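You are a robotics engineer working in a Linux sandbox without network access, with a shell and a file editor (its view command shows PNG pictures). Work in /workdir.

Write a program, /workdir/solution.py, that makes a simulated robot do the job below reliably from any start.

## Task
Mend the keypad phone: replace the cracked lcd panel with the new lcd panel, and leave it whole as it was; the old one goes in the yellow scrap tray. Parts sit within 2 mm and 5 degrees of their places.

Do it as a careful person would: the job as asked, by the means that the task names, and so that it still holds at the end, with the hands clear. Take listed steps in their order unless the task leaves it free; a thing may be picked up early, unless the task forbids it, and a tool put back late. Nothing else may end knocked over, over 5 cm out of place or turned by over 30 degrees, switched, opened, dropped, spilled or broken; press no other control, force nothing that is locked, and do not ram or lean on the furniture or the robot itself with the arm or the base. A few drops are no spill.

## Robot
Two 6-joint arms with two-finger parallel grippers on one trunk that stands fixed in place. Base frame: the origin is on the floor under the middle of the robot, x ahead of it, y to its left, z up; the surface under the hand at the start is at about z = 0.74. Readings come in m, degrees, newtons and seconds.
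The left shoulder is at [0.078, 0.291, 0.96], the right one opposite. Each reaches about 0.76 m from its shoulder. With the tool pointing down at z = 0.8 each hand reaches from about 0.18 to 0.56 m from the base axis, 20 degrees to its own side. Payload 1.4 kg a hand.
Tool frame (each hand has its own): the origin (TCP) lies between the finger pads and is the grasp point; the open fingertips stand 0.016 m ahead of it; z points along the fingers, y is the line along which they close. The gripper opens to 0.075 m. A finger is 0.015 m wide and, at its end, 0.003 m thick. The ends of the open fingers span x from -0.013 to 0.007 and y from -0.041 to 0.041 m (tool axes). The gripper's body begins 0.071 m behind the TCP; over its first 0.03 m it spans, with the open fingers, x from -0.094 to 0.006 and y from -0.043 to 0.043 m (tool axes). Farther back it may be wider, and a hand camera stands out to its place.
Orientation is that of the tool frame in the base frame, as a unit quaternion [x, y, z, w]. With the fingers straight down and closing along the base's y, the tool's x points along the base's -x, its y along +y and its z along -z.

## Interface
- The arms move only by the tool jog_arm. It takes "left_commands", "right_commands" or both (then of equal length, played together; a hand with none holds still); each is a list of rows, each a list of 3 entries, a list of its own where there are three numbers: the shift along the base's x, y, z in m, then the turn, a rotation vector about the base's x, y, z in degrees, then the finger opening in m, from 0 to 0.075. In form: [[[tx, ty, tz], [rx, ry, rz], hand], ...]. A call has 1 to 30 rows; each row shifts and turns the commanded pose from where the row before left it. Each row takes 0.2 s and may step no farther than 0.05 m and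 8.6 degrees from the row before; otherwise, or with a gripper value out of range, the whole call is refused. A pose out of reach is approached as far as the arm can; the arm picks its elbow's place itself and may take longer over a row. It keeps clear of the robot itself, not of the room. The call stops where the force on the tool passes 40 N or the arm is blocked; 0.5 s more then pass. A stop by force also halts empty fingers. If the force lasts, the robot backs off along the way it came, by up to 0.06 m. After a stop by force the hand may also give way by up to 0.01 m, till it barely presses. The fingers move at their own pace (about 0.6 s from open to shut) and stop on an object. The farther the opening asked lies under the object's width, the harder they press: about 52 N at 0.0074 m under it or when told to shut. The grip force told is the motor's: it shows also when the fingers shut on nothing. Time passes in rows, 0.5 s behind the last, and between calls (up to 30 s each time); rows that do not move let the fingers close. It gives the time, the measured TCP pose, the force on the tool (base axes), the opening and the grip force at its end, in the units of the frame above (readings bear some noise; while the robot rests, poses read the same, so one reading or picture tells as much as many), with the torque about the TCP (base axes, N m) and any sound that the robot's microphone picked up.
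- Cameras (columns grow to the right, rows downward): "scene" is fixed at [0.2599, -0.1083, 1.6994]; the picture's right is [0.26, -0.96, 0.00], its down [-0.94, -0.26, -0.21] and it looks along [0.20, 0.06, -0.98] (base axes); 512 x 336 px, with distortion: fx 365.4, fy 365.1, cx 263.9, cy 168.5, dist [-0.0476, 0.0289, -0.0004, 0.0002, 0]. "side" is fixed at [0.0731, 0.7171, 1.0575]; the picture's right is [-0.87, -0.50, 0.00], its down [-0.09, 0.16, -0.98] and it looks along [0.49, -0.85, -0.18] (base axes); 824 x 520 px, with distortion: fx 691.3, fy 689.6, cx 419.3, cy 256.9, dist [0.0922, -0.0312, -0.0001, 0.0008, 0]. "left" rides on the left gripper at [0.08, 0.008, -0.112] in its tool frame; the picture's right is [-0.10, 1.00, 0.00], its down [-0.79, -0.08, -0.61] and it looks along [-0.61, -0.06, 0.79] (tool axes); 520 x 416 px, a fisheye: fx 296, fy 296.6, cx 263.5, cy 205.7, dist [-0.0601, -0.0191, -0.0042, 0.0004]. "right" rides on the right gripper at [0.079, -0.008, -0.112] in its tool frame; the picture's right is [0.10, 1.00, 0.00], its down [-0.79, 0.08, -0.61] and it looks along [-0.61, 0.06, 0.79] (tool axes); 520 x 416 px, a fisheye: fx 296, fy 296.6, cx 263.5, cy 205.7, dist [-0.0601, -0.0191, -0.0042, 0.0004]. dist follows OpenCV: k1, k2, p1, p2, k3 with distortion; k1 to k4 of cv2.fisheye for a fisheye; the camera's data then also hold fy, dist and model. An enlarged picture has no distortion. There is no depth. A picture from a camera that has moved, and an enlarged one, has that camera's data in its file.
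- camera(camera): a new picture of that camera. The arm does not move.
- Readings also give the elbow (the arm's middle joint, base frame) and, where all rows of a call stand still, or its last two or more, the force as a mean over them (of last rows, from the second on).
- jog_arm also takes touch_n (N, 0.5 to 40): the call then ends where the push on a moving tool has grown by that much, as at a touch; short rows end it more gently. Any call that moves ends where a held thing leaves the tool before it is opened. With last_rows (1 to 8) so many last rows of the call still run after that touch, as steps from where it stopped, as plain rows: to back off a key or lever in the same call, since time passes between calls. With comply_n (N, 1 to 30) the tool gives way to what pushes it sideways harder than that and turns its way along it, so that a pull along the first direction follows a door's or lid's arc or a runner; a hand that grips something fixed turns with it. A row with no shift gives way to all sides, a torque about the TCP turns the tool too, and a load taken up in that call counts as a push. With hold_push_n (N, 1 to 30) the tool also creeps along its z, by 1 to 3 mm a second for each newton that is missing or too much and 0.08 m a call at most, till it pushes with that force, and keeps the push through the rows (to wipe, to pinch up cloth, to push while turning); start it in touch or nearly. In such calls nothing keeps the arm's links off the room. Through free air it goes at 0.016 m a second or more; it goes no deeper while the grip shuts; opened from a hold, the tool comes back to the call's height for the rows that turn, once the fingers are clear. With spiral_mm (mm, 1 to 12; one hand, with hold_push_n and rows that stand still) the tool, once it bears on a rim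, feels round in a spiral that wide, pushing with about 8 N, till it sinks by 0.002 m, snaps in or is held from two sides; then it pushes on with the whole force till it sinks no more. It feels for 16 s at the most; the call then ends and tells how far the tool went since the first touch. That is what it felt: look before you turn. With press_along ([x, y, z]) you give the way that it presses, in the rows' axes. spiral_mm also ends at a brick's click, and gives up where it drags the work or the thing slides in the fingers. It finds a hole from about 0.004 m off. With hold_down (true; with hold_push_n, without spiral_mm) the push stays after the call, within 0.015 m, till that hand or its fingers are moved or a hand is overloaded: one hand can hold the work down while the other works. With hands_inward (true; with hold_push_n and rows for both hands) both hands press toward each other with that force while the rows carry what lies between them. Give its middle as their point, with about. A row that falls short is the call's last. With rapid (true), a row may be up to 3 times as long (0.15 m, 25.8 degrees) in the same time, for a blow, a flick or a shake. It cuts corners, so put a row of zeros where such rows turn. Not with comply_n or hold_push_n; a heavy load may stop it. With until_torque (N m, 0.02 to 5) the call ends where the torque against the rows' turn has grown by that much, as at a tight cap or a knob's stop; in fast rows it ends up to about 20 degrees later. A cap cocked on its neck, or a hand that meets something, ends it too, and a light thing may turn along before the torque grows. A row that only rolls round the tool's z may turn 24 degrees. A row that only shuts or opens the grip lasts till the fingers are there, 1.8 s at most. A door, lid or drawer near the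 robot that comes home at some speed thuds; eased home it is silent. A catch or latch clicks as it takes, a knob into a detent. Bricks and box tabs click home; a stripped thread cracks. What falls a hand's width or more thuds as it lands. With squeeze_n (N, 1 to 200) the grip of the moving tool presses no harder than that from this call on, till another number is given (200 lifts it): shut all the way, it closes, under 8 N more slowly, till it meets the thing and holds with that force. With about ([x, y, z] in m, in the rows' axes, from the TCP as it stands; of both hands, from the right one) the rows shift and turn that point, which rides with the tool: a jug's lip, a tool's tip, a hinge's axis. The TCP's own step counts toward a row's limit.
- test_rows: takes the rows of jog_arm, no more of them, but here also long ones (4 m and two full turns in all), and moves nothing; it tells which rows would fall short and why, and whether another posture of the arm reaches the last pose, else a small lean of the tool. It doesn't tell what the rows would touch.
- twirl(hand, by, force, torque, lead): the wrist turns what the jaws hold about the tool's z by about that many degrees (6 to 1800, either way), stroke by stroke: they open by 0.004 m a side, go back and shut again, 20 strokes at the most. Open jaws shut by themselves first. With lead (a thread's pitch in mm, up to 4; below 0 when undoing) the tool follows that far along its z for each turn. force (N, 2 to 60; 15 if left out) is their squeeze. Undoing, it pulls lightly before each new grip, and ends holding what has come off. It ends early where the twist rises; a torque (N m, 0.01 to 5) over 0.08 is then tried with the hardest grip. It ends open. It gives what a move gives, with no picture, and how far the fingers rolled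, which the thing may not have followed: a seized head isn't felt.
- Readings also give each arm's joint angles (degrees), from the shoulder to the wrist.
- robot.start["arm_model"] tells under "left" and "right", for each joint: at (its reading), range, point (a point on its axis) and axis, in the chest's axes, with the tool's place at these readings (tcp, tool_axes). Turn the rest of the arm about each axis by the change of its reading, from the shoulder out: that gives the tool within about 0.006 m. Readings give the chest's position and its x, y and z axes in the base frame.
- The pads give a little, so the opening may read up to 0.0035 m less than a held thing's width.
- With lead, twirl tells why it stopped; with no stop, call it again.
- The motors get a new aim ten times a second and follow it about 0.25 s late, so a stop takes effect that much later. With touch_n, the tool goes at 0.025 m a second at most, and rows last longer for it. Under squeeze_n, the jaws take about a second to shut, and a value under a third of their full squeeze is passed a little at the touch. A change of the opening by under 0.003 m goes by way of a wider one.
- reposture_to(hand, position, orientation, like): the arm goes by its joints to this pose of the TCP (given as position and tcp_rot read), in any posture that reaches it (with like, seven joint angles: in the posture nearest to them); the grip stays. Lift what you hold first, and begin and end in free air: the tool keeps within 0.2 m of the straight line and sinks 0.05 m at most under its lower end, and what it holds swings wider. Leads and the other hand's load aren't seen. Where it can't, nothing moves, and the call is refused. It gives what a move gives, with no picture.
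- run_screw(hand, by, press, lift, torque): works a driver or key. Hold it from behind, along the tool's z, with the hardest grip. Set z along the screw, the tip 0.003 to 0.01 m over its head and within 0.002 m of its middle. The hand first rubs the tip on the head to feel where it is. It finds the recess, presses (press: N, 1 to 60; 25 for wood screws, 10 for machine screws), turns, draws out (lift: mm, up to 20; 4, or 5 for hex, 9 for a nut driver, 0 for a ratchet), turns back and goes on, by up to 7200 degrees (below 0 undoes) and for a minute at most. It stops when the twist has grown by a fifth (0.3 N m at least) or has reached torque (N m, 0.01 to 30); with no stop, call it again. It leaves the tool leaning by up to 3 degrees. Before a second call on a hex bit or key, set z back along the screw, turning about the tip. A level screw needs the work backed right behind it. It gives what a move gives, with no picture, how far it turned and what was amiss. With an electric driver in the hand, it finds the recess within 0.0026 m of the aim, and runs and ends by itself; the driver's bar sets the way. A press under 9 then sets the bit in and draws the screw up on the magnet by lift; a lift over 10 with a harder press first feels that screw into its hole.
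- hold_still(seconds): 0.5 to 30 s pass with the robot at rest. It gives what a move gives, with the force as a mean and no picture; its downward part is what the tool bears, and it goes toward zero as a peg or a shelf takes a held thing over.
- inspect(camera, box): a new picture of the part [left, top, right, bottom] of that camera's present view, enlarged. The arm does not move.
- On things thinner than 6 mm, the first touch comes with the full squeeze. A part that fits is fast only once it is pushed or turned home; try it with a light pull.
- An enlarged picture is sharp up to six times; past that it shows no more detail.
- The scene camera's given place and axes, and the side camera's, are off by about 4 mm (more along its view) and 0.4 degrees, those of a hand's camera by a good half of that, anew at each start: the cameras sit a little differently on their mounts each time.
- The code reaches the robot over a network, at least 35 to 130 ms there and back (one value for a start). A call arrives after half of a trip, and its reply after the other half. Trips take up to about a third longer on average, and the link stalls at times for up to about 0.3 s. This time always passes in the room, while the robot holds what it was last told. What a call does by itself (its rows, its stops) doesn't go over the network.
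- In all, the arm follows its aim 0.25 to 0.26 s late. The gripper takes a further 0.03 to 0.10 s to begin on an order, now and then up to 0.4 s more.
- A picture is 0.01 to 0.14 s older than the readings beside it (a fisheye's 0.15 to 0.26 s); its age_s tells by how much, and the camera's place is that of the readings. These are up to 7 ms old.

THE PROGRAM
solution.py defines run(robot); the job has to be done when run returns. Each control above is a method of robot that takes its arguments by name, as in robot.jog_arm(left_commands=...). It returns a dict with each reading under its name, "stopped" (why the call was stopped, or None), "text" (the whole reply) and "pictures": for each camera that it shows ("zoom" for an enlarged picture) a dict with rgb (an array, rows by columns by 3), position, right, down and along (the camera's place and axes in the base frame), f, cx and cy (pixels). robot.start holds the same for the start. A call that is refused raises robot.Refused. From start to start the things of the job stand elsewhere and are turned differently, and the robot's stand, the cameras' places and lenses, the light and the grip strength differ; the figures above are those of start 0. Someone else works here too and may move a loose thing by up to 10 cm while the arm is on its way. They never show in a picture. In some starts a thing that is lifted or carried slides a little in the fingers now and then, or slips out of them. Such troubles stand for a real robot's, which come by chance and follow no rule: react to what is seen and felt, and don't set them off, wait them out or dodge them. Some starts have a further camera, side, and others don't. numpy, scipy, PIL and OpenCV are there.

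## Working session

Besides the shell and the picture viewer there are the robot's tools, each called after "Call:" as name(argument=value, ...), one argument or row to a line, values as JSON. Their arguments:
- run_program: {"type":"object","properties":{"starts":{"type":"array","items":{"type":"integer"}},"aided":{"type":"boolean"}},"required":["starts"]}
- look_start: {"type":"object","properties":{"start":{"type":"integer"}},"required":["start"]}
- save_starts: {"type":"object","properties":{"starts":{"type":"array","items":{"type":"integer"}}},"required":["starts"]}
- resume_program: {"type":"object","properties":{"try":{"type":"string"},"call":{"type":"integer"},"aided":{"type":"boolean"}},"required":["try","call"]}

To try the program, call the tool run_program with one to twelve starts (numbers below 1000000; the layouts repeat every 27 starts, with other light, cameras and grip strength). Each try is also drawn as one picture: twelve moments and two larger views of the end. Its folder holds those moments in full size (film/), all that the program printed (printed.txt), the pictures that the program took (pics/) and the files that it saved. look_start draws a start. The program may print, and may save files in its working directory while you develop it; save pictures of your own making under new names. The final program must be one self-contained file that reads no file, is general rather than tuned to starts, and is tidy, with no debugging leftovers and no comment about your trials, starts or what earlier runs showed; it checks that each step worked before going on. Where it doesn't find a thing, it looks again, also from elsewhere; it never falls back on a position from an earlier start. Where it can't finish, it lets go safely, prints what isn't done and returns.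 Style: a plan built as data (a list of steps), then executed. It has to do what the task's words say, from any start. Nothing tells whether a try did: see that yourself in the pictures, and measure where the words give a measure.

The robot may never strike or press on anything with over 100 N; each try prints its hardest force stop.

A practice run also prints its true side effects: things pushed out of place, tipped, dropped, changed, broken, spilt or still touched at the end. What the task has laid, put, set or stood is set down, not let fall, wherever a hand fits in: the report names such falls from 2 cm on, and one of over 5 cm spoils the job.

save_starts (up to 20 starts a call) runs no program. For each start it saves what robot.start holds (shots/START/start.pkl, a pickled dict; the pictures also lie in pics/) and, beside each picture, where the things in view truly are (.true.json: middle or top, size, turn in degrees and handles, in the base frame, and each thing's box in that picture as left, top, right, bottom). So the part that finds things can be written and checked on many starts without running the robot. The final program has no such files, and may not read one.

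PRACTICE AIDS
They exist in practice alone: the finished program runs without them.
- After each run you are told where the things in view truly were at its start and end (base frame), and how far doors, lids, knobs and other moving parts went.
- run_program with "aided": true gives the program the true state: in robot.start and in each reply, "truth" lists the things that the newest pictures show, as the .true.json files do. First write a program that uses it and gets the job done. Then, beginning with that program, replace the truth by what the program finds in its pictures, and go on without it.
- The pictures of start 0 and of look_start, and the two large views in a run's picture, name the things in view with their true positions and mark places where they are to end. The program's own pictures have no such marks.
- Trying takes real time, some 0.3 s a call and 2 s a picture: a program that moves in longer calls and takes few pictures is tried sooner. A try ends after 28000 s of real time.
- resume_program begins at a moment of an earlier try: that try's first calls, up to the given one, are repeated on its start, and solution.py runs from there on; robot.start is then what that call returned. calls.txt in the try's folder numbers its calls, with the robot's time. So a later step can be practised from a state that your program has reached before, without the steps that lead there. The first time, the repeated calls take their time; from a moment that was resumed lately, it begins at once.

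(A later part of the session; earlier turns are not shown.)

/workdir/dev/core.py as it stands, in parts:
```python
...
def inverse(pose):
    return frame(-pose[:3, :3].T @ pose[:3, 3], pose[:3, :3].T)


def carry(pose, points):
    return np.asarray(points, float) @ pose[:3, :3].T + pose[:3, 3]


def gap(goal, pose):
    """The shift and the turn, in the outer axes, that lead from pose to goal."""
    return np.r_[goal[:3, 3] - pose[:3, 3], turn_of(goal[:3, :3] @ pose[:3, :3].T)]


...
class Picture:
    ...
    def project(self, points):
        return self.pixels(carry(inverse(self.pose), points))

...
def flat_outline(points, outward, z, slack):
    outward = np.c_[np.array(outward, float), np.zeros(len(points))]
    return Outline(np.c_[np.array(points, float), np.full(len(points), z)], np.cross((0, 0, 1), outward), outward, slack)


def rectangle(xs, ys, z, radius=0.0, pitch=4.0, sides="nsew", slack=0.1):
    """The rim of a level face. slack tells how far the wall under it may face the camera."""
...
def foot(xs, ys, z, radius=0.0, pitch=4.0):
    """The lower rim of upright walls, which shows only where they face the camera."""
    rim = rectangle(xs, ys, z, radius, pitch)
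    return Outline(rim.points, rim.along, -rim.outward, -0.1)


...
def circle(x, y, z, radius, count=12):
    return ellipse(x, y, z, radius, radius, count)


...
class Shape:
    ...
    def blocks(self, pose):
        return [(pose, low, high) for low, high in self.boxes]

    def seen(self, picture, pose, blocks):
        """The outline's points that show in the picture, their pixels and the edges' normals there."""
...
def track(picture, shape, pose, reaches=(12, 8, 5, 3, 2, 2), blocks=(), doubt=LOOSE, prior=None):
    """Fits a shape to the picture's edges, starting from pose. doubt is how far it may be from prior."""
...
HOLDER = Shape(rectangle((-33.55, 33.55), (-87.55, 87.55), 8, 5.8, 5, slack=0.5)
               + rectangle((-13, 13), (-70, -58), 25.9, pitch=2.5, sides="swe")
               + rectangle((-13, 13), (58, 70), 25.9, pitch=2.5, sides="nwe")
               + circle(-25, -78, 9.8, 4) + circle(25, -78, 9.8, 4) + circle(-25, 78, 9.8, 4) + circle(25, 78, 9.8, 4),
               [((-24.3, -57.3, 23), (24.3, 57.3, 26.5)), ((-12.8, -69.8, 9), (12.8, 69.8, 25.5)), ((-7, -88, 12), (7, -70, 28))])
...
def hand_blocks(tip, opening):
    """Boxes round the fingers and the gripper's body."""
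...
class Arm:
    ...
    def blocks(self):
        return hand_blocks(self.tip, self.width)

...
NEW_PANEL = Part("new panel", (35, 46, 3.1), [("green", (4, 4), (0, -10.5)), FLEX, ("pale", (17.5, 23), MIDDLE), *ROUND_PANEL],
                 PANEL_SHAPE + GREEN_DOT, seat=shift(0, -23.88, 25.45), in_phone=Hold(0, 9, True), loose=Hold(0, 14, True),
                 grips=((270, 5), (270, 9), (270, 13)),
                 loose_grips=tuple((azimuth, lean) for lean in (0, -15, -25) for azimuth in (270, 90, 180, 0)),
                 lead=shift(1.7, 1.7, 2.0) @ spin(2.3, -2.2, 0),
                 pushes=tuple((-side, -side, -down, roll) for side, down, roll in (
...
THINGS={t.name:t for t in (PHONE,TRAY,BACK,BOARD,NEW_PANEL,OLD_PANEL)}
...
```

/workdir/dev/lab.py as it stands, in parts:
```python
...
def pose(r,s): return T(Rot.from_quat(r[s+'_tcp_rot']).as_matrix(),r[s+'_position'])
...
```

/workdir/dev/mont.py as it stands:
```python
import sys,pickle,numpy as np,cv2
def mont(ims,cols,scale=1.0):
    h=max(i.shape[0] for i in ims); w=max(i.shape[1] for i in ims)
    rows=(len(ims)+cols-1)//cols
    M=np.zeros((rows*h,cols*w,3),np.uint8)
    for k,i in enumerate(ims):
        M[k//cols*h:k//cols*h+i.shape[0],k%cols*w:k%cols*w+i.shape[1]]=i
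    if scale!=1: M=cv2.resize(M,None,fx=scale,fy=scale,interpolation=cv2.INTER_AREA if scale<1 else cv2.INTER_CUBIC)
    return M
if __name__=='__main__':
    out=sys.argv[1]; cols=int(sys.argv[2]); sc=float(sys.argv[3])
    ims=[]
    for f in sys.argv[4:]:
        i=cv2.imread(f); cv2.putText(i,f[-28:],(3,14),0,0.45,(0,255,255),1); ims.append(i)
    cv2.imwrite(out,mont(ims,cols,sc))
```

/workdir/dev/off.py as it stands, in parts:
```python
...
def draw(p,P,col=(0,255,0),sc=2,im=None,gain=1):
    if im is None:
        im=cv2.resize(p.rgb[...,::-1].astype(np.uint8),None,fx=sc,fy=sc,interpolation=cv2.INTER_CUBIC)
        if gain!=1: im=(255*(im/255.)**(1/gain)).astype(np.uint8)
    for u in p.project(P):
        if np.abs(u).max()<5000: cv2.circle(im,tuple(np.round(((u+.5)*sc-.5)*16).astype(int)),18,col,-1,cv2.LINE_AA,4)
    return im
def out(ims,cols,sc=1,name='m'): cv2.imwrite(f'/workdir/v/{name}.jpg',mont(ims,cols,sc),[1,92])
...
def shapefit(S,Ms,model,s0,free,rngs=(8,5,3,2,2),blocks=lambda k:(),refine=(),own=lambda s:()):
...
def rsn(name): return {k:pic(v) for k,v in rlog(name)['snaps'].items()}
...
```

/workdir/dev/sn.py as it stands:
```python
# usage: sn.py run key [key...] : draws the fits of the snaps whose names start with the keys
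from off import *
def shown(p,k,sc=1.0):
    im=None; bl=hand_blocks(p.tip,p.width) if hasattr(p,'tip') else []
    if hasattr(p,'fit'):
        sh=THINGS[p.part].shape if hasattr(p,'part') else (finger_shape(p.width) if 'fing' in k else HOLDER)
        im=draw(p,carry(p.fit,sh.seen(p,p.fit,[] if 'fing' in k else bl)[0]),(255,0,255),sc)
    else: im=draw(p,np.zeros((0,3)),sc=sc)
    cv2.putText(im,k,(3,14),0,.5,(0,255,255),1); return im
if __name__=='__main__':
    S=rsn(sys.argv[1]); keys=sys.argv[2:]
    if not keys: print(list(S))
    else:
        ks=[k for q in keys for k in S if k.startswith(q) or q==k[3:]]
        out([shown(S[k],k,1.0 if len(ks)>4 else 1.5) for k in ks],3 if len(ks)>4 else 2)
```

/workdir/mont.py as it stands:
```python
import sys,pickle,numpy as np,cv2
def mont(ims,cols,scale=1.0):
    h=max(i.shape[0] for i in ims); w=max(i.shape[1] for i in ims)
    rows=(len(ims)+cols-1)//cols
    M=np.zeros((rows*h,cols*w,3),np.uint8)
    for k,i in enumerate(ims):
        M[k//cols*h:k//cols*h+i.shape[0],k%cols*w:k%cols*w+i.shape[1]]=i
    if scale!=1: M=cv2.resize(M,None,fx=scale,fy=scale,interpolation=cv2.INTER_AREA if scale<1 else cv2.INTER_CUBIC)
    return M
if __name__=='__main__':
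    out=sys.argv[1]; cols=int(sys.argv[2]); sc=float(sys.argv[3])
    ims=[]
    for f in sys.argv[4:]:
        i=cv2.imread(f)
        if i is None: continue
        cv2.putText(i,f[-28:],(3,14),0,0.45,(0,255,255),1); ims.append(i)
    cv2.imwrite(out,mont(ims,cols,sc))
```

```bash
cd /workdir && cut -c1-230 runs/027_start0/trace.txt | head -220
```

```text
===== fit the new panel n 71
direct -37.28 left (270, 13)
relay 0.9 [312.00 -62.00 740.00] -60.0 right (180, -15) left (270, 5)
PICK new panel right (180, -15) n 71
  see new panel 1.0 101 moved [ 5.86  3.56  2.90 -0.27  0.58  3.09] at [547.86 -48.44 742.90] tilt 0.64 seat 
  lined [-1.37 -1.05  0.68  0.01  1.18  0.10] n 79
  see new panel 0.97 98 moved [-0.18  0.03  0.54  0.04  0.04 -0.15] at [547.68 -48.41 743.44] tilt 0.65 seat 
   land 5 5 sank 5.54 ahead [-0.00  2.76  0.97 -0.90 -0.01  0.08] lag 1.4 push 1.88 F [-7.30 -4.20  5.80]
  grip 44.8 n 82 [ 2.07  0.43  0.71 -0.37  0.66 -0.23]
  load new panel 0.93 77 w 44.8 moved [ 0.28  0.26 -1.23 -0.24 -0.05  0.33] seat 
SET DOWN new panel [312.00 -62.00 740.00] n 84
   land 5.95 5.95 sank 6.37 ahead [ 0.07  2.00  0.06 -0.07 -0.00  0.03] lag 1.4 push 0.72 F [-3.10 -3.10  4.30]
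PICK new panel left (270, 5) n 89
  see new panel 1.0 103 moved [-0.01 11.12  2.38 -0.55 -0.01  0.09] at [314.22 -49.84 742.38] tilt 0.55 seat 
  lined [-0.08 -1.35 -1.61  0.70 -0.06  0.03] n 95
  see new panel 0.93 96 moved [-1.08 -0.23 -0.25  0.21  0.10 -0.11] at [313.14 -50.08 742.12] tilt 0.35 seat 
   land 5 5 sank 4.48 ahead [-0.12  3.17 -0.02  0.09  0.02  0.01] lag 1.6 push 1.5 F [-2.40  4.70  6.10]
  grip 33.9 n 98 [-0.65  0.57  1.20 -0.07 -0.29 -0.04]
  load new panel 0.86 71 w 33.9 moved [-0.65 -0.34  0.02 -0.46 -0.23 -0.16] seat 
FIT new panel n 100
  sync left 0.95 159 [ 1.13  1.75  0.03 -0.13 -0.06  0.25]
  load new panel 0.96 80 w 33.9 moved [ 0.02 -0.17  0.17 -0.21  0.20 -0.02] seat [-0.16  3.68 18.48  0.03  0.26  0.24]
  lined [0.56 0.93 0.58 0.43 0.18 0.02] n 109
  sync left 0.98 125 [-0.83 -1.54 -0.21 -0.01  0.08 -0.14]
  load new panel 0.9 75 w 33.9 moved [0.01 0.02 0.07 0.21 0.06 0.03] seat [ 2.86  0.37  5.40  2.55 -1.94 -0.12]
  lined [ 0.00  0.11 -1.04  0.53  0.34 -0.09] n 117
  sync left 0.97 124 [-0.04  0.94 -0.36  0.04  0.06  0.07]
  load new panel 0.98 81 w 33.9 moved [ 0.00  0.04 -0.08 -0.16  0.09 -0.02] seat [ 2.88  2.23  3.47  2.41 -1.84 -0.08]
  lined [ 0.21  0.52 -0.05 -0.22 -0.09  0.05] n 122
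  sync left 0.96 123 [ 0.02 -0.98  0.16  0.03 -0.10 -0.09]
  load new panel 0.9 75 w 33.9 moved [-0.03  0.04  0.05  0.54  0.13  0.05] seat [ 3.28  0.56  5.12  2.66 -2.71  0.01]
   land 3 3 sank 4.15 ahead [-0.08  2.26 -0.09  0.13  0.00 -0.02] lag 1.64 push 0.72 F [-3.20  1.20  2.90]
  sync left 0.98 112 [ 0.62  0.48  1.46 -0.09 -0.09  0.06]
  load new panel 0.96 80 w 33.9 moved [ 0.04 -0.06 -0.12 -0.75 -0.44 -0.10] seat [ 2.30  0.86  2.31  1.96 -2.86 -0.07]
  sync left 0.97 110 [ 3.31  2.06  1.20 -0.12 -0.45  0.46]
  load new panel 0.94 78 w 33.9 moved [-0.01  0.03  0.17 -1.32 -0.04 -0.03] seat [-0.08 -0.16  0.71  0.28 -2.23 -0.05]
  home? [-0.09 -0.14 -0.08 -0.05 -0.14  0.14 -0.12 -0.18  1.28 -0.08 -0.18  1.51]
  sync left 0.96 121 [-2.93 -0.62 -2.90  0.14  0.61 -0.29]
  load new panel 0.95 79 w 33.9 moved [ 0.00  0.12  0.19  1.01 -0.29  0.02] seat [-3.58  1.20  4.96  1.67 -1.49 -0.11]
  lined [ 0.00 -0.46 -0.39 -0.32 -0.25  0.08] n 131
  sync left 0.97 114 [-0.74 -1.76  0.51 -0.01 -0.02 -0.18]
  load new panel 0.98 81 w 33.9 moved [ 0.00 -0.24 -0.04 -1.32  0.18 -0.10] seat [ 1.58 -0.71  5.01  0.59 -2.69 -0.15]
  lined [ 0.03 -0.26  0.95 -0.22 -0.23  0.03] n 137
  sync left 0.96 132 [ 0.19  0.30  0.02  0.09 -0.07 -0.01]
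  load new panel 0.95 79 w 33.9 moved [-0.01  0.02  0.05  0.07  0.14  0.04] seat [ 2.65  1.66  5.96  2.11 -2.67  0.07]
   land 3 3 sank 4.72 ahead [ 0.01  2.11  0.24 -0.07 -0.02  0.00] lag 1.72 push 0.72 F [-5.10  1.70  2.60]
  sync left 0.98 123 [ 0.19 -0.28  1.27 -0.13 -0.12 -0.01]
  load new panel 0.98 80 w 33.9 moved [-0.05  0.23  0.18  1.46  0.37  0.13] seat [ 1.78  2.19  2.68  3.63 -1.96  0.16]
  sync left 0.97 113 [ 3.24  2.16  1.09 -0.08 -0.43  0.41]
  load new panel 0.95 79 w 33.9 moved [ 0.03 -0.22 -0.06 -2.50 -0.31 -0.15] seat [-0.25 -0.20  0.67  0.37 -1.62 -0.00]
  home? [-0.24 -0.20  0.03 -0.24 -0.20  0.33 -0.26 -0.20  1.02 -0.26 -0.20  1.31]
  sync left 0.95 119 [-3.11 -0.30 -2.93  0.18  0.58 -0.27]
  load new panel 0.98 79 w 33.9 moved [ 0.02  0.21  0.23  1.66 -0.51  0.03] seat [-4.68  1.63  3.70  2.50 -1.05 -0.03]
  lined [-0.07 -0.23 -0.86 -0.11  0.05  0.03] n 148
  sync left 0.98 120 [-0.43 -1.05  0.56 -0.03  0.05 -0.05]
  load new panel 0.89 72 w 33.9 moved [-0.05  0.12  0.29  1.42  1.04  0.09] seat [ 2.08  0.28  4.94  3.62 -1.54  0.03]
  lined [-0.27  0.00 -0.38  0.21 -0.03 -0.24] n 153
  sync left 0.97 112 [ 0.10 -0.15 -0.29  0.04 -0.01 -0.03]
  load new panel 0.8 65 w 33.9 moved [-0.07  0.06  0.28  0.94  0.67  0.13] seat [ 2.82  0.93  4.56  3.14 -1.67 -0.18]
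  lined [-0.24 -0.17 -0.64  0.31  0.12  0.04] n 156
  sync left 0.97 112 [-0.42 -0.86  0.19 -0.01  0.02 -0.11]
  load new panel 0.98 81 w 33.9 moved [ 0.10 -0.42 -0.82 -4.09 -1.19 -0.31] seat [ 2.32 -0.25  3.69 -1.80 -3.39 -0.29]
  lined [ 0.45 -3.12 -0.13  0.28 -0.06 -0.14] n 164
  sync left 0.95 137 [0.48 1.27 0.24 0.02 0.03 0.23]
  load new panel 0.99 81 w 33.9 moved [ 0.00 -0.01  0.02 -0.11 -0.29 -0.04] seat [ 0.12  2.99  4.97  2.02 -2.50  0.06]
  lined [-0.39 -0.08 -0.23 -0.36 -0.16 -0.12] n 168
  sync left 0.94 129 [-0.12 -0.45 -0.20  0.03 -0.09 -0.06]
  load new panel 0.9 73 w 33.9 moved [-0.00  0.08  0.11  0.85  0.41  0.09] seat [ 2.56  0.53  4.63  2.90 -2.56 -0.11]
   land 3 3 sank 3.47 ahead [-0.02  2.26  0.41 -0.38  0.01 -0.00] lag 1.81 push 0.72 F [-7.20  2.40  3.30]
  sync left 0.93 119 [ 0.79 -0.14  1.48 -0.10 -0.10  0.04]
  load new panel 0.88 71 w 33.9 moved [-0.04  0.30  0.43  2.70  0.59  0.16] seat [ 1.94  0.99  3.06  5.69 -1.52  0.00]
  sync left 0.93 110 [ 2.77  2.10  0.94 -0.08 -0.48  0.29]
  load new panel 0.98 79 w 33.9 moved [ 0.05 -0.40 -0.37 -4.57 -0.73 -0.19] seat [-0.25 -0.28  0.94  0.83 -1.63  0.02]
  home? [-0.23 -0.28  0.11 -0.26 -0.28  0.77 -0.25 -0.27  1.10 -0.28 -0.28  1.77]
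  sync left 0.94 134 [-1.30 -1.36 -1.44  0.07  0.23 -0.29]
  load new panel 0.99 80 w 33.9 moved [-0.00 -0.05  0.04 -0.27 -0.17 -0.04] seat [-2.90  0.67  6.73  1.01 -1.06 -0.07]
  lined [-0.30 -0.12  0.28 -0.01  0.11  0.04] n 180
  sync left 0.94 132 [-2.66 -1.27 -1.16  0.13  0.38 -0.15]
  load new panel 1.0 81 w 33.9 moved [-0.03  0.29  0.25  1.97  0.59  0.19] seat [-0.06 -0.00  4.31  4.39 -1.55  0.03]
  lined [-0.55  0.37 -0.13  0.33  0.14 -0.01] n 185
  sync left 0.95 132 [ 0.43  0.56  0.21 -0.02 -0.08  0.04]
  load new panel 0.93 75 w 33.9 moved [ 0.01 -0.29 -0.17 -1.91 -0.29 -0.13] seat [ 3.59  1.01  4.88  0.37 -2.56 -0.06]
  lined [-0.27  0.01 -0.34 -0.46 -0.28  0.05] n 191
  sync left 0.94 135 [-0.17 -0.10 -0.25  0.04  0.04 -0.01]
  load new panel 0.98 79 w 33.9 moved [ 0.01  0.04 -0.05  0.11 -0.00 -0.00] seat [ 2.62  0.96  4.30  2.05 -2.95  0.04]
   land 3 3 sank 3.4 ahead [-0.05  2.55 -0.02  0.07  0.00  0.01] lag 1.88 push 0.72 F [-2.70  0.80  2.80]
  sync left 0.94 127 [ 0.65  0.25  1.60 -0.08 -0.10  0.06]
  load new panel 0.98 79 w 33.9 moved [-0.05  0.27  0.27  2.20  0.79  0.21] seat [ 2.00  1.44  2.77  4.30 -1.94  0.17]
  sync left 0.92 121 [ 3.14  1.64  1.05 -0.13 -0.47  0.31]
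  load new panel 0.99 80 w 33.9 moved [ 0.04 -0.26 -0.20 -2.81 -0.77 -0.16] seat [-0.25 -0.32  1.13  1.07 -2.01  0.04]
  home? [-0.22 -0.32  0.09 -0.26 -0.33  0.95 -0.24 -0.31  1.32 -0.28 -0.32  2.18]
TROUBLE fit the new panel the new panel does not go into its seat n 197
SET DOWN new panel [354.00 184.00 740.00] n 199
   land 9.59 9.59 sank 9.23 ahead [ 0.09  2.31  0.23 -0.27  0.12  0.00] lag 1.8 push 0.67 F [-2.30  1.40  4.20]
direct 1.5 left (270, 5)
PICK new panel left (270, 5) n 206
  see new panel 1.0 103 moved [ 0.67  0.59  0.47 -0.29 -0.48  0.10] at [354.43 185.24 740.47] tilt 0.56 seat 
  lined [-2.17  0.87  0.31  0.06 -0.59 -0.23] n 211
  see new panel 0.95 98 moved [-0.23 -0.11  0.51 -0.06 -0.05 -0.05] at [354.20 185.13 740.98] tilt 0.64 seat 
   land 5 5 sank 5.47 ahead [-0.01  2.46 -0.06  0.06 -0.01 -0.02] lag 1.46 push 1.1 F [-3.00  1.20  3.80]
  grip 33.9 n 214 [ 2.75  0.15  0.73 -0.28 -0.83  0.18]
  load new panel 0.9 73 w 33.9 moved [-0.95  0.20  0.18 -0.30  0.30 -0.01] seat 
FIT new panel n 216
  sync left 0.94 142 [-3.14 -1.60 -2.08  0.21  0.57 -0.37]
  load new panel 0.96 78 w 33.9 moved [ 0.07 -0.16  0.05 -0.30  0.17 -0.07] seat [ 0.18 -1.64 23.59 -0.32 -0.36 -0.66]
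  lined [ 0.87 -0.15  0.18  0.53  0.17  0.04] n 225
  sync left 0.96 109 [-0.61 -0.26 -0.57 -0.12  0.08  0.08]
  load new panel 0.96 78 w 33.9 moved [ 0.00  0.04 -0.01  0.04  0.08 -0.00] seat [ 2.00  1.95  4.48  2.27 -1.83  0.10]
  lined [0.30 0.41 0.44 0.23 0.23 0.13] n 231
  sync left 0.97 117 [ 0.27 -0.31  0.15  0.03 -0.06 -0.07]
  load new panel 0.98 79 w 33.9 moved [-0.00 -0.02 -0.03 -0.01 -0.20 -0.04] seat [ 3.42  1.31  5.51  2.43 -2.53  0.02]
   land 3 3 sank 4.03 ahead [-0.01  2.29 -0.12  0.09 -0.01  0.01] lag 1.64 push 0.72 F [-2.20  0.50  2.30]
  sync left 0.96 108 [ 0.16 -0.04  1.23 -0.07 -0.03  0.04]
  load new panel 0.95 77 w 33.9 moved [-0.04  0.21  0.18  1.62  0.77  0.16] seat [ 1.98  2.02  2.89  4.14 -1.39  0.14]
  sync left 0.97 108 [ 3.42  1.69  1.29 -0.17 -0.48  0.37]
  load new panel 0.93 75 w 33.9 moved [ 0.04 -0.22 -0.08 -2.98 -0.32 -0.19] seat [-0.25 -0.22  0.62  0.65 -1.12  0.03]
  home? [-0.24 -0.23  0.01 -0.27 -0.23  0.53 -0.24 -0.21  0.70 -0.27 -0.22  1.22]
  sync left 0.94 185 [-3.42 -0.95 -2.71  0.34  0.49 -0.31]
  see new panel 0.99 102 moved [-1.81 -0.36 -1.42 -0.48  1.10 -0.31] at [523.30  74.07 765.77] tilt 0.48 seat [ 0.31 -0.16  0.40  0.08 -0.47 -0.04]
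  home? [ 0.30 -0.15  0.23  0.33 -0.15  0.29  0.30 -0.17  0.51  0.33 -0.17  0.58]
===== put the board back n 240
direct 1.5 left (270, 0)
PICK board left (270, 0) n 240
  see board 0.94 138 moved [-1.42 -1.25 -0.39  0.03 -0.04 -0.10] at [361.84 337.24 738.06] tilt 0.41 seat 
  lined [-2.28  0.35 -1.05 -0.22 -1.17  0.06] n 245
  see board 0.81 119 moved [-0.06 -0.06  0.55 -0.05  0.11  0.02] at [361.78 337.19 738.61] tilt 0.45 seat 
  lined [-0.48  0.19  0.56 -0.04 -0.63 -0.03] n 248
  see board 0.83 122 moved [-0.22  0.23 -0.02 -0.02  0.03  0.01] at [361.56 337.42 738.58] tilt 0.46 seat 
   land 5 5 sank 5.52 ahead [-0.02  2.48  0.09 -0.04 -0.08 -0.03] lag 1.62 push 1.07 F [-4.30  0.10  6.00]
  grip 41.3 n 251 [ 0.56 -0.07  0.09 -0.14 -0.89 -0.03]
  load board 0.72 99 w 41.3 moved [-0.00  0.07 -1.68 -0.33 -0.52 -0.13] seat 
FIT board n 253
  sync left 0.98 102 [-0.07 -1.41  0.49 -0.08  0.05 -0.23]
  load board 0.82 111 w 41.3 moved [ 0.08 -0.42  0.53 -0.25 -0.07 -0.14] seat [-0.07 -4.20 23.31 -0.56 -0.33 -0.93]
  lined [-0.23 -0.27 -0.64  0.54  0.26 -0.09] n 259
  sync left 0.99 139 [ 0.52  0.66  0.31  0.03 -0.15  0.16]
  load board 0.87 118 w 41.3 moved [-0.02 -0.09  0.12 -0.11 -0.07 -0.01] seat [ 1.31 -0.03  5.25  0.07 -0.01  0.05]
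   land 3 3 sank 6.42 ahead [-0.02  2.05 -0.27  0.35 -0.01 -0.01] lag 1.62 push 0.71 F [-3.00  1.60  0.90]
  sync left 0.97 153 [ 0.24  0.08  0.71 -0.01 -0.09  0.03]
  load board 0.88 119 w 41.3 moved [ 0.02  0.06  0.02  0.05 -0.70 -0.18] seat [-0.41  0.61 -0.44  0.29 -0.28 -0.12]
  sync left 0.84 159 [-0.28 -0.40  0.53 -0.15  0.05 -0.03]
  load board 0.88 116 w 41.3 moved [-0.01 -0.36  0.78 -0.03  0.03  0.22] seat [-0.17  0.03 -0.55  0.20 -0.26  0.07]
  home? [-0.10  0.00 -0.83 -0.23  0.00 -0.46 -0.10  0.05 -0.64 -0.23  0.05 -0.26]
  sync left 0.92 167 [-0.07  0.39 -1.63  0.20  0.12 -0.02]
  see board 0.93 137 moved [ 0.73  0.14 -0.34  0.29 -0.21  0.05] at [522.85  98.17 768.22] tilt 0.66 seat [-0.13  0.06 -0.70  0.52 -0.41  0.07]
  home? [-0.06  0.04 -1.35 -0.20  0.03 -0.36 -0.06  0.09 -1.05 -0.20  0.09 -0.06]
===== put the back on n 268
direct 1.5 left (270, 0)
PICK back left (270, 0) n 268
  see back 0.88 93 moved [-0.57  0.34 -0.09  0.07  0.13 -0.04] at [355.57 259.42 738.61] tilt 0.41 seat 
  lined [ 1.24  0.24  1.03 -0.06 -0.11 -0.07] n 274
  see back 0.87 92 moved [ 0.25 -0.56  0.32  0.23 -0.04 -0.06] at [355.83 258.86 738.93] tilt 0.63 seat 
  lined [-0.08  0.35 -0.55  0.02 -0.36 -0.08] n 277
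  see back 0.92 97 moved [-0.20  1.20  0.50  0.13  0.29  0.00] at [355.63 260.06 739.43] tilt 0.74 seat 
  grip 47.9 n 279 [-0.15  1.27  1.04 -0.04 -0.05  0.09]
  load back 0.91 96 w 47.9 moved [ 0.04 -0.06 -0.01 -0.44  0.06  0.12] seat 
FIT back n 281
  sync left 0.99 81 [ 0.32 -1.18  0.89 -0.04 -0.04 -0.16]
  load back 0.87 91 w 47.9 moved [ 0.05  0.01 -0.11 -0.03 -0.26  0.02] seat [ 1.57 -1.48 22.06 -0.05 -0.69 -0.18]
  lined [-0.27  0.50  0.23  0.31  0.12 -0.03] n 289
  sync left 0.95 93 [-0.79  0.79 -1.47 -0.20  0.14  0.15]
  load back 0.9 94 w 47.9 moved [-0.06  0.08 -0.14  0.00  0.14 -0.04] seat [ 0.73  0.22  4.07 -0.19  0.26  0.09]
  lined [-0.19  0.28  0.33  0.26  0.06 -0.06] n 291
  sync left 0.93 83 [ 0.11  1.09 -0.26 -0.29  0.02  0.16]
  load back 0.85 89 w 47.9 moved [ 0.03 -0.11  0.11 -0.09 -0.02  0.03] seat [ 1.51  0.41  5.63 -0.43 -0.06  0.14]
   land 3 3 sank 2.97 ahead [-0.03  2.28 -0.11  0.08  0.00 -0.00] lag 1.52 push 0.71 F [-1.40  0.40  0.90]
  sync left 0.95 93 [ 0.59  0.00  1.28  0.25 -0.01 -0.00]
  load back 0.88 92 w 47.9 moved [-0.02  0.09 -0.12  0.09 -0.09 -0.01] seat [0.79 0.61 3.81 0.01 0.14 0.10]
  sync left 0.99 93 [ 3.68 -4.46  7.10 -0.58 -1.16 -0.15]
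  load back 0.84 88 w 47.9 moved [ 0.03 -0.07  0.10 -0.15  0.17  0.04] seat [ 0.10  0.02 -0.22  0.11  0.35  0.09]
  home? [ 0.19 -0.02 -0.18  0.01 -0.02  0.04  0.19  0.06 -0.47  0.01  0.06 -0.26]
  sync left 0.76 97 [-7.55  4.37  0.52  0.62 -3.62  0.01]
  see back 0.93 99 moved [-4.76  3.47  3.11  0.24 -4.08  0.03] at [521.86  98.51 775.69] tilt 4.68 seat [-1.12  0.39  8.77 -0.29 -4.67  0.11]
  home? [-0.94  0.35  7.11 -1.13  0.35  6.52 -1.10  0.45 11.02 -1.29  0.44 10.43]
TROUBLE put the back on the back is not down in its seat n 300
direct 1.5 left (270, 0)
PICK back left (270, 0) n 302
  sync left 0.99 157 [ 3.71 -1.98 -7.37  0.24  4.63 -0.12]
  see back 0.62 66 moved [-0.68 -3.18  5.70 -0.99  1.35 -0.02] at [521.18  95.32 781.39] tilt 3.56 seat [-1.80 -2.79 14.47 -1.28 -3.32  0.13]
  lined [ 0.42 -1.56 -1.29  0.73  0.72 -0.08] n 307
  sync left 0.96 93 [ 1.32  1.90 -0.15 -0.08  0.16  0.20]
  see back 0.6 64 moved [-1.92  7.93  0.20  1.13  3.80 -0.06] at [519.27 103.26 781.59] tilt 0.5 seat [-3.71  5.15 14.67 -0.14  0.48  0.08]
  lined [ 0.71 -0.04  0.72 -0.76 -0.71  0.24] n 312
  sync left 0.94 92 [ 0.29  0.49 -1.37 -1.01 -0.05 -0.13]
  see back 0.55 59 moved [ 0.87 -6.64  1.67 -0.92  3.75 -0.28] at [520.13  96.62 783.27] tilt 4.36 seat [-2.85 -1.49 16.35 -1.06  4.23 -0.20]
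  lined [ 0.48 -0.17  1.33 -0.55 -0.97  0.28] n 323
  sync left 0.94 93 [-0.84 -0.22  1.12  1.23 -0.08  0.08]
  see back 0.57 60 moved [ 2.95  5.15  1.11 -0.13 -3.91  0.30] at [523.09 101.77 784.37] tilt 1.23 seat [ 0.11  3.66 17.45 -1.19  0.32  0.06]
  lined [-1.01 -0.16  0.43  0.57  0.95 -0.12] n 329
  sync left 0.96 93 [-0.51 -0.60 -0.21 -0.09  0.09 -0.05]
  see back 0.58 62 moved [-1.02  0.44 -0.40  0.18 -0.15 -0.04] at [522.07 102.22 783.98] tilt 1.03 seat [-0.91  4.10 17.06 -1.01  0.17  0.01]
  grip 0.0 n 331 [-0.20  2.07 -0.62 -0.58 -0.85  0.09]
TROUBLE put the back on the fingers missed the back n 331
direct 1.5 left (270, 0)
PICK back left (270, 0) n 333
  sync left 0.92 116 [-0.61 -1.45  0.77 -0.12  0.01 -0.19]
  see back 0.68 79 moved [ 2.55 -7.66 -2.31  0.67  0.01  0.01] at [524.62  94.56 781.67] tilt 0.38 seat [ 1.64 -3.55 14.75 -0.34  0.17  0.02]
  lined [-0.64 -0.08  0.55  0.15  0.21 -0.04] n 338
  sync left 0.99 96 [ 0.10  1.49 -0.88  0.12 -0.01  0.17]
  see back 0.63 66 moved [-3.00 -4.21 -1.53 -5.96  0.56  1.06] at [521.62  90.35 780.13] tilt 6.34 seat [-1.36 -7.76 13.21 -6.30  0.73  1.08]
  lined [-1.98  1.20  0.85  0.32  0.51 -0.58] n 345
  sync left 0.89 125 [ 0.53 -0.13  0.31  0.14 -0.03 -0.04]
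  see back 0.6 64 moved [ 2.32  4.25 -6.66  2.88  0.27 -0.54] at [523.93  94.60 773.48] tilt 3.56 seat [ 0.95 -3.51  6.55 -3.42  1.01  0.57]
  lined [-0.37 -0.54 -0.21 -0.12  0.58 -0.32] n 355
  sync left 0.97 111 [ 0.13  0.14  0.02 -0.12 -0.05  0.04]
  see back 0.96 102 moved [-0.91  3.47 -6.58  3.51 -0.83 -0.48] at [523.02  98.07 766.89] tilt 0.2 seat [ 0.04 -0.04 -0.03  0.09  0.17  0.09]
  lined [ 0.15 -0.26 -0.01  0.04 -0.60  0.22] n 358
  sync left 0.98 126 [-0.12 -0.67  0.06 -0.09  0.05 -0.08]
  see back 0.94 100 moved [ 0.02  0.04 -0.03 -0.09  0.01  0.00] at [523.04  98.11 766.87] tilt 0.18 seat [ 0.06 -0.00 -0.05  0.01  0.18  0.10]
  grip 47.7 n 360 [-0.20  0.12 -0.13  0.64 -0.01 -0.23]
  load back 0.84 88 w 47.7 moved [-0.07  0.47  0.08  0.02 -0.11  0.15] seat 
FIT back n 362
  sync left 0.92 85 [ 0.02  1.99 -3.32 -2.58  0.06 -0.07]
  load back 0.8 84 w 47.7 moved [ 0.10 -0.37  0.61 -0.49 -0.01  0.14] seat [-1.67  1.91 14.71 -3.03  0.13 -0.07]
  lined [ 0.35 -0.15 -0.81 -0.25 -0.03  0.09] n 368
  sync left 0.9 72 [-0.21 -0.91  2.01  1.07  0.05  0.15]
  load back 0.87 91 w 47.7 moved [-0.06  0.35 -0.59  0.45  0.05 -0.16] seat [ 0.67 -0.54  6.04  1.37 -0.48  0.07]
  lined [ 0.20 -0.47 -0.72  0.41  0.08  0.01] n 371
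  sync left 0.98 95 [ 0.03 -1.30  0.97  1.28 -0.14 -0.04]
  load back 0.88 92 w 47.7 moved [ 0.00  0.06 -0.10  0.04 -0.06 -0.03] seat [ 0.66 -1.35  5.60  1.29 -0.12 -0.07]
```

```bash
cd /workdir/dev && python3 sn.py 027_start0 | tr -d "'" | cut -c1-2500; cat > t13.py <<'E'
from off import *
S=rsn('027_start0')
ks=['170load','173load'] if '170load' in S else []
ks=[k for k in S if k.endswith('load') and 168<=int(k[:3])<=175]
ims=[]
for k in ks:
    p=S[k]; sh=NEW_PANEL.shape
    pts=carry(p.fit,sh.seen(p,p.fit,hand_blocks(p.tip,p.width))[0]); u=p.project(pts); lo=(u.min(0)-15).astype(int); hi=(u.max(0)+15).astype(int)
    im=draw(p,pts,(255,0,255),5); im=im[max(lo[1],0)*5:hi[1]*5,lo[0]*5:hi[0]*5].copy(); cv2.putText(im,k,(3,14),0,.5,(0,255,255),1); ims.append(im); print(k,p.rgb.shape,p.focal)
out(ims,3)
E
python3 t13.py
```

```text
[073see, 080see, 084load, 092see, 096see, 100load, 102phone, 102load, 110phone, 110load, 118phone, 118load, 123phone, 123load, 125phone, 125load, 127phone, 127load, 129phone, 129load, 132phone, 132load, 138phone, 138load, 140phone, 140load, 142phone, 142load, 144phone, 144load, 149phone, 149load, 154phone, 154load, 157phone, 157load, 165phone, 165load, 169phone, 169load, 171phone, 171load, 173phone, 173load, 175phone, 175load, 181phone, 181load, 186phone, 186load, 192phone, 192load, 194phone, 194load, 196phone, 196load, 208see, 212see, 216load, 218phone, 218load, 226phone, 226load, 232phone, 232load, 234phone, 234load, 236phone, 236load, 240phone, 240see, 242see, 246see, 249see, 253load, 255phone, 255load, 260phone, 260load, 262phone, 262load, 264phone, 264load, 268phone, 268see, 270see, 275see, 278see, 281load, 283phone, 283load, 290phone, 290load, 292phone, 292load, 294phone, 294load, 296phone, 296load, 300phone, 300see, 304phone, 304see,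 308phone, 308see, 313phone, 313see, 324phone, 324see, 330phone, 330see, 335phone, 335see, 339phone, 339see, 346phone, 346see, 356phone, 356see, 359phone, 359see, 362load, 364phone, 364load, 369phone, 369load, 372phone, 372load, 375phone, 375load, 378phone, 378load, 380phone, 380load, 384phone, 384see]
169load (520, 520, 3) [459.00 459.00]
171load (520, 520, 3) [450.90 450.90]
173load (520, 520, 3) [450.90 450.90]
175load (520, 520, 3) [454.90 454.90]
```

View /workdir/v/m.jpg

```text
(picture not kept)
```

```bash
cd /workdir/dev && cat > t13.py <<'E'
from off import *
S=rsn('027_start0')
ks=['073see','080see','084load','092see','096see','100load','208see','212see','216load']
def model(s):
    return (rectangle((-17.52, 17.52), (-23, 23), 3.1, pitch=2.5) + foot((-17.5, 17.5), (-23, 23), 0, pitch=4)
     + rectangle((-17.52, 17.52), (-23, 23), 3.1, pitch=4, sides="s", slack=1)
     + rectangle((-s['fx'], s['fx']), (s['fy'], 23), s['fz'], pitch=2, sides="wes", slack=1) + circle(s['dx'],s['dy'],s['dz'],s['dr'],28))
s0=dict(fx=10.05,fy=10.6,fz=3.2,dx=0,dy=-10.57,dz=3.1,dr=6)
print([ (k,S[k].focal[0]) for k in ks])
class Fix:
    pass
import core
_r=core.rectangle
def model(s):
    def line(p,q,n,out,z): 
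        return flat_outline(np.linspace(p,q,n),[out]*n,z,1)
    return (rectangle((-17.52, 17.52), (-23, 23), 3.1, pitch=2.5) + foot((-17.5, 17.5), (-23, 23), 0, pitch=4)
     + line((-9,s['fy']),(9,s['fy']),10,(0,-1),s['fz'])+line((-s['fx'],12),(-s['fx'],22),6,(-1,0),s['fz'])+line((s['fx'],12),(s['fx'],22),6,(1,0),s['fz'])
     + circle(s['dx'],s['dy'],s['dz'],s['dr'],28))
s,Ms=shapefit({k:S[k] for k in ks},{k:S[k].fit for k in ks},model,s0,list(s0),refine={k:k for k in ks},own=lambda s:[((-17.5, -23, 0), (17.5, 23, 3))])
s0.update(fz=3.1)
s,Ms=shapefit({k:S[k] for k in ks},{k:S[k].fit for k in ks},model,s0,['fx','fy','dy','dr'],refine={k:k for k in ks},own=lambda s:[((-17.5, -23, 0), (17.5, 23, 3))])
for k in ks: print(k,gap(Ms[k],S[k].fit))
print('holder spreads')
for k in S:
    if k.endswith('phone') and int(k[:3])>250:
        p=S[k]; L=S.get(k[:3]+'load') or S.get(k[:3]+'see'); bl=hand_blocks(p.tip,p.width)
        d=gap(p.fit,p.fit)
        P=THINGS[L.part]; M=p.pose@inverse(L.pose)@L.fit
        f=track(p,HOLDER,p.fit,(3,2,2),bl+P.shape.blocks(M)); print(k,L.part,round(f.share,2),f.count,f.spread)
E
python3 t13.py
```

```text
[('073see', np.float64(950.6)), ('080see', np.float64(1213.7)), ('084load', np.float64(1213.7)), ('092see', np.float64(1034.9)), ('096see', np.float64(1339.9)), ('100load', np.float64(1343.1)), ('208see', np.float64(1022.4)), ('212see', np.float64(1346.4)), ('216load', np.float64(1349.8))]
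{'fx': 10.01, 'fy': 10.98, 'fz': 3.18, 'dx': -0.01, 'dy': -10.57, 'dz': 3.22, 'dr': 5.99} med 0.07 961
{'fx': 10.02, 'fy': 11.01, 'dy': -10.53, 'dr': 5.99} med 0.1 957
073see [ 0.00 -0.02  0.01  0.08  0.04  0.05]
080see [ 0.04  0.00 -0.03  0.11  0.05  0.09]
084load [-0.02 -0.03  0.05  0.02  0.12  0.03]
092see [-0.01 -0.01  0.01  0.14 -0.17 -0.01]
096see [-0.02 -0.00  0.02  0.30 -0.07 -0.00]
100load [-0.05 -0.01  0.07  0.37  0.04 -0.01]
208see [-0.01  0.00  0.02  0.06 -0.21 -0.00]
212see [-0.02  0.01  0.05  0.38 -0.22 -0.00]
216load [-0.04  0.02  0.06  0.41 -0.12 -0.00]
holder spreads
255phone board 1.0 100 [0.05 0.04 0.17 0.11 0.19 0.05]
260phone board 0.98 123 [0.04 0.03 0.08 0.06 0.13 0.03]
262phone board 0.97 127 [0.04 0.03 0.07 0.05 0.13 0.03]
264phone board 0.95 126 [0.04 0.03 0.07 0.05 0.12 0.03]
268phone board 0.92 167 [0.03 0.03 0.08 0.06 0.12 0.02]
283phone back 0.99 81 [0.07 0.05 0.29 0.17 0.17 0.06]
290phone back 0.89 87 [0.06 0.05 0.22 0.14 0.17 0.05]
292phone back 0.99 83 [0.06 0.03 0.15 0.09 0.16 0.05]
294phone back 0.88 87 [0.06 0.04 0.21 0.13 0.16 0.05]
296phone back 0.99 93 [0.05 0.04 0.15 0.10 0.16 0.05]
300phone back 0.71 79 [0.04 0.04 0.19 0.11 0.24 0.04]
304phone back 0.99 126 [0.03 0.03 0.13 0.08 0.17 0.03]
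308phone back 0.94 111 [0.03 0.04 0.16 0.11 0.18 0.03]
313phone back 0.88 106 [0.03 0.04 0.16 0.14 0.19 0.03]
324phone back 0.99 98 [0.03 0.04 0.16 0.10 0.20 0.03]
330phone back 0.96 92 [0.03 0.04 0.16 0.10 0.18 0.03]
335phone back 0.91 113 [0.04 0.04 0.15 0.11 0.19 0.03]
339phone back 0.97 112 [0.03 0.03 0.12 0.08 0.18 0.03]
346phone back 0.9 132 [0.03 0.03 0.09 0.07 0.16 0.03]
356phone back 0.97 122 [0.03 0.03 0.11 0.08 0.17 0.03]
359phone back 0.98 126 [0.03 0.03 0.10 0.07 0.15 0.03]
364phone back 0.91 84 [0.07 0.05 0.27 0.19 0.19 0.06]
369phone back 0.99 70 [0.09 0.08 0.59 0.49 0.16 0.07]
372phone back 0.98 80 [0.06 0.05 0.30 0.28 0.17 0.05]
375phone back 0.98 92 [0.05 0.04 0.16 0.10 0.16 0.05]
378phone back 0.99 96 [0.05 0.03 0.11 0.08 0.15 0.05]
380phone back 0.98 95 [0.05 0.03 0.12 0.08 0.15 0.05]
384phone back 0.96 148 [0.03 0.03 0.08 0.06 0.15 0.03]
```

```bash
cd /workdir/dev && python3 sn.py 027_start0 283phone 364phone 369phone 300phone
```

```text
(no output)
```

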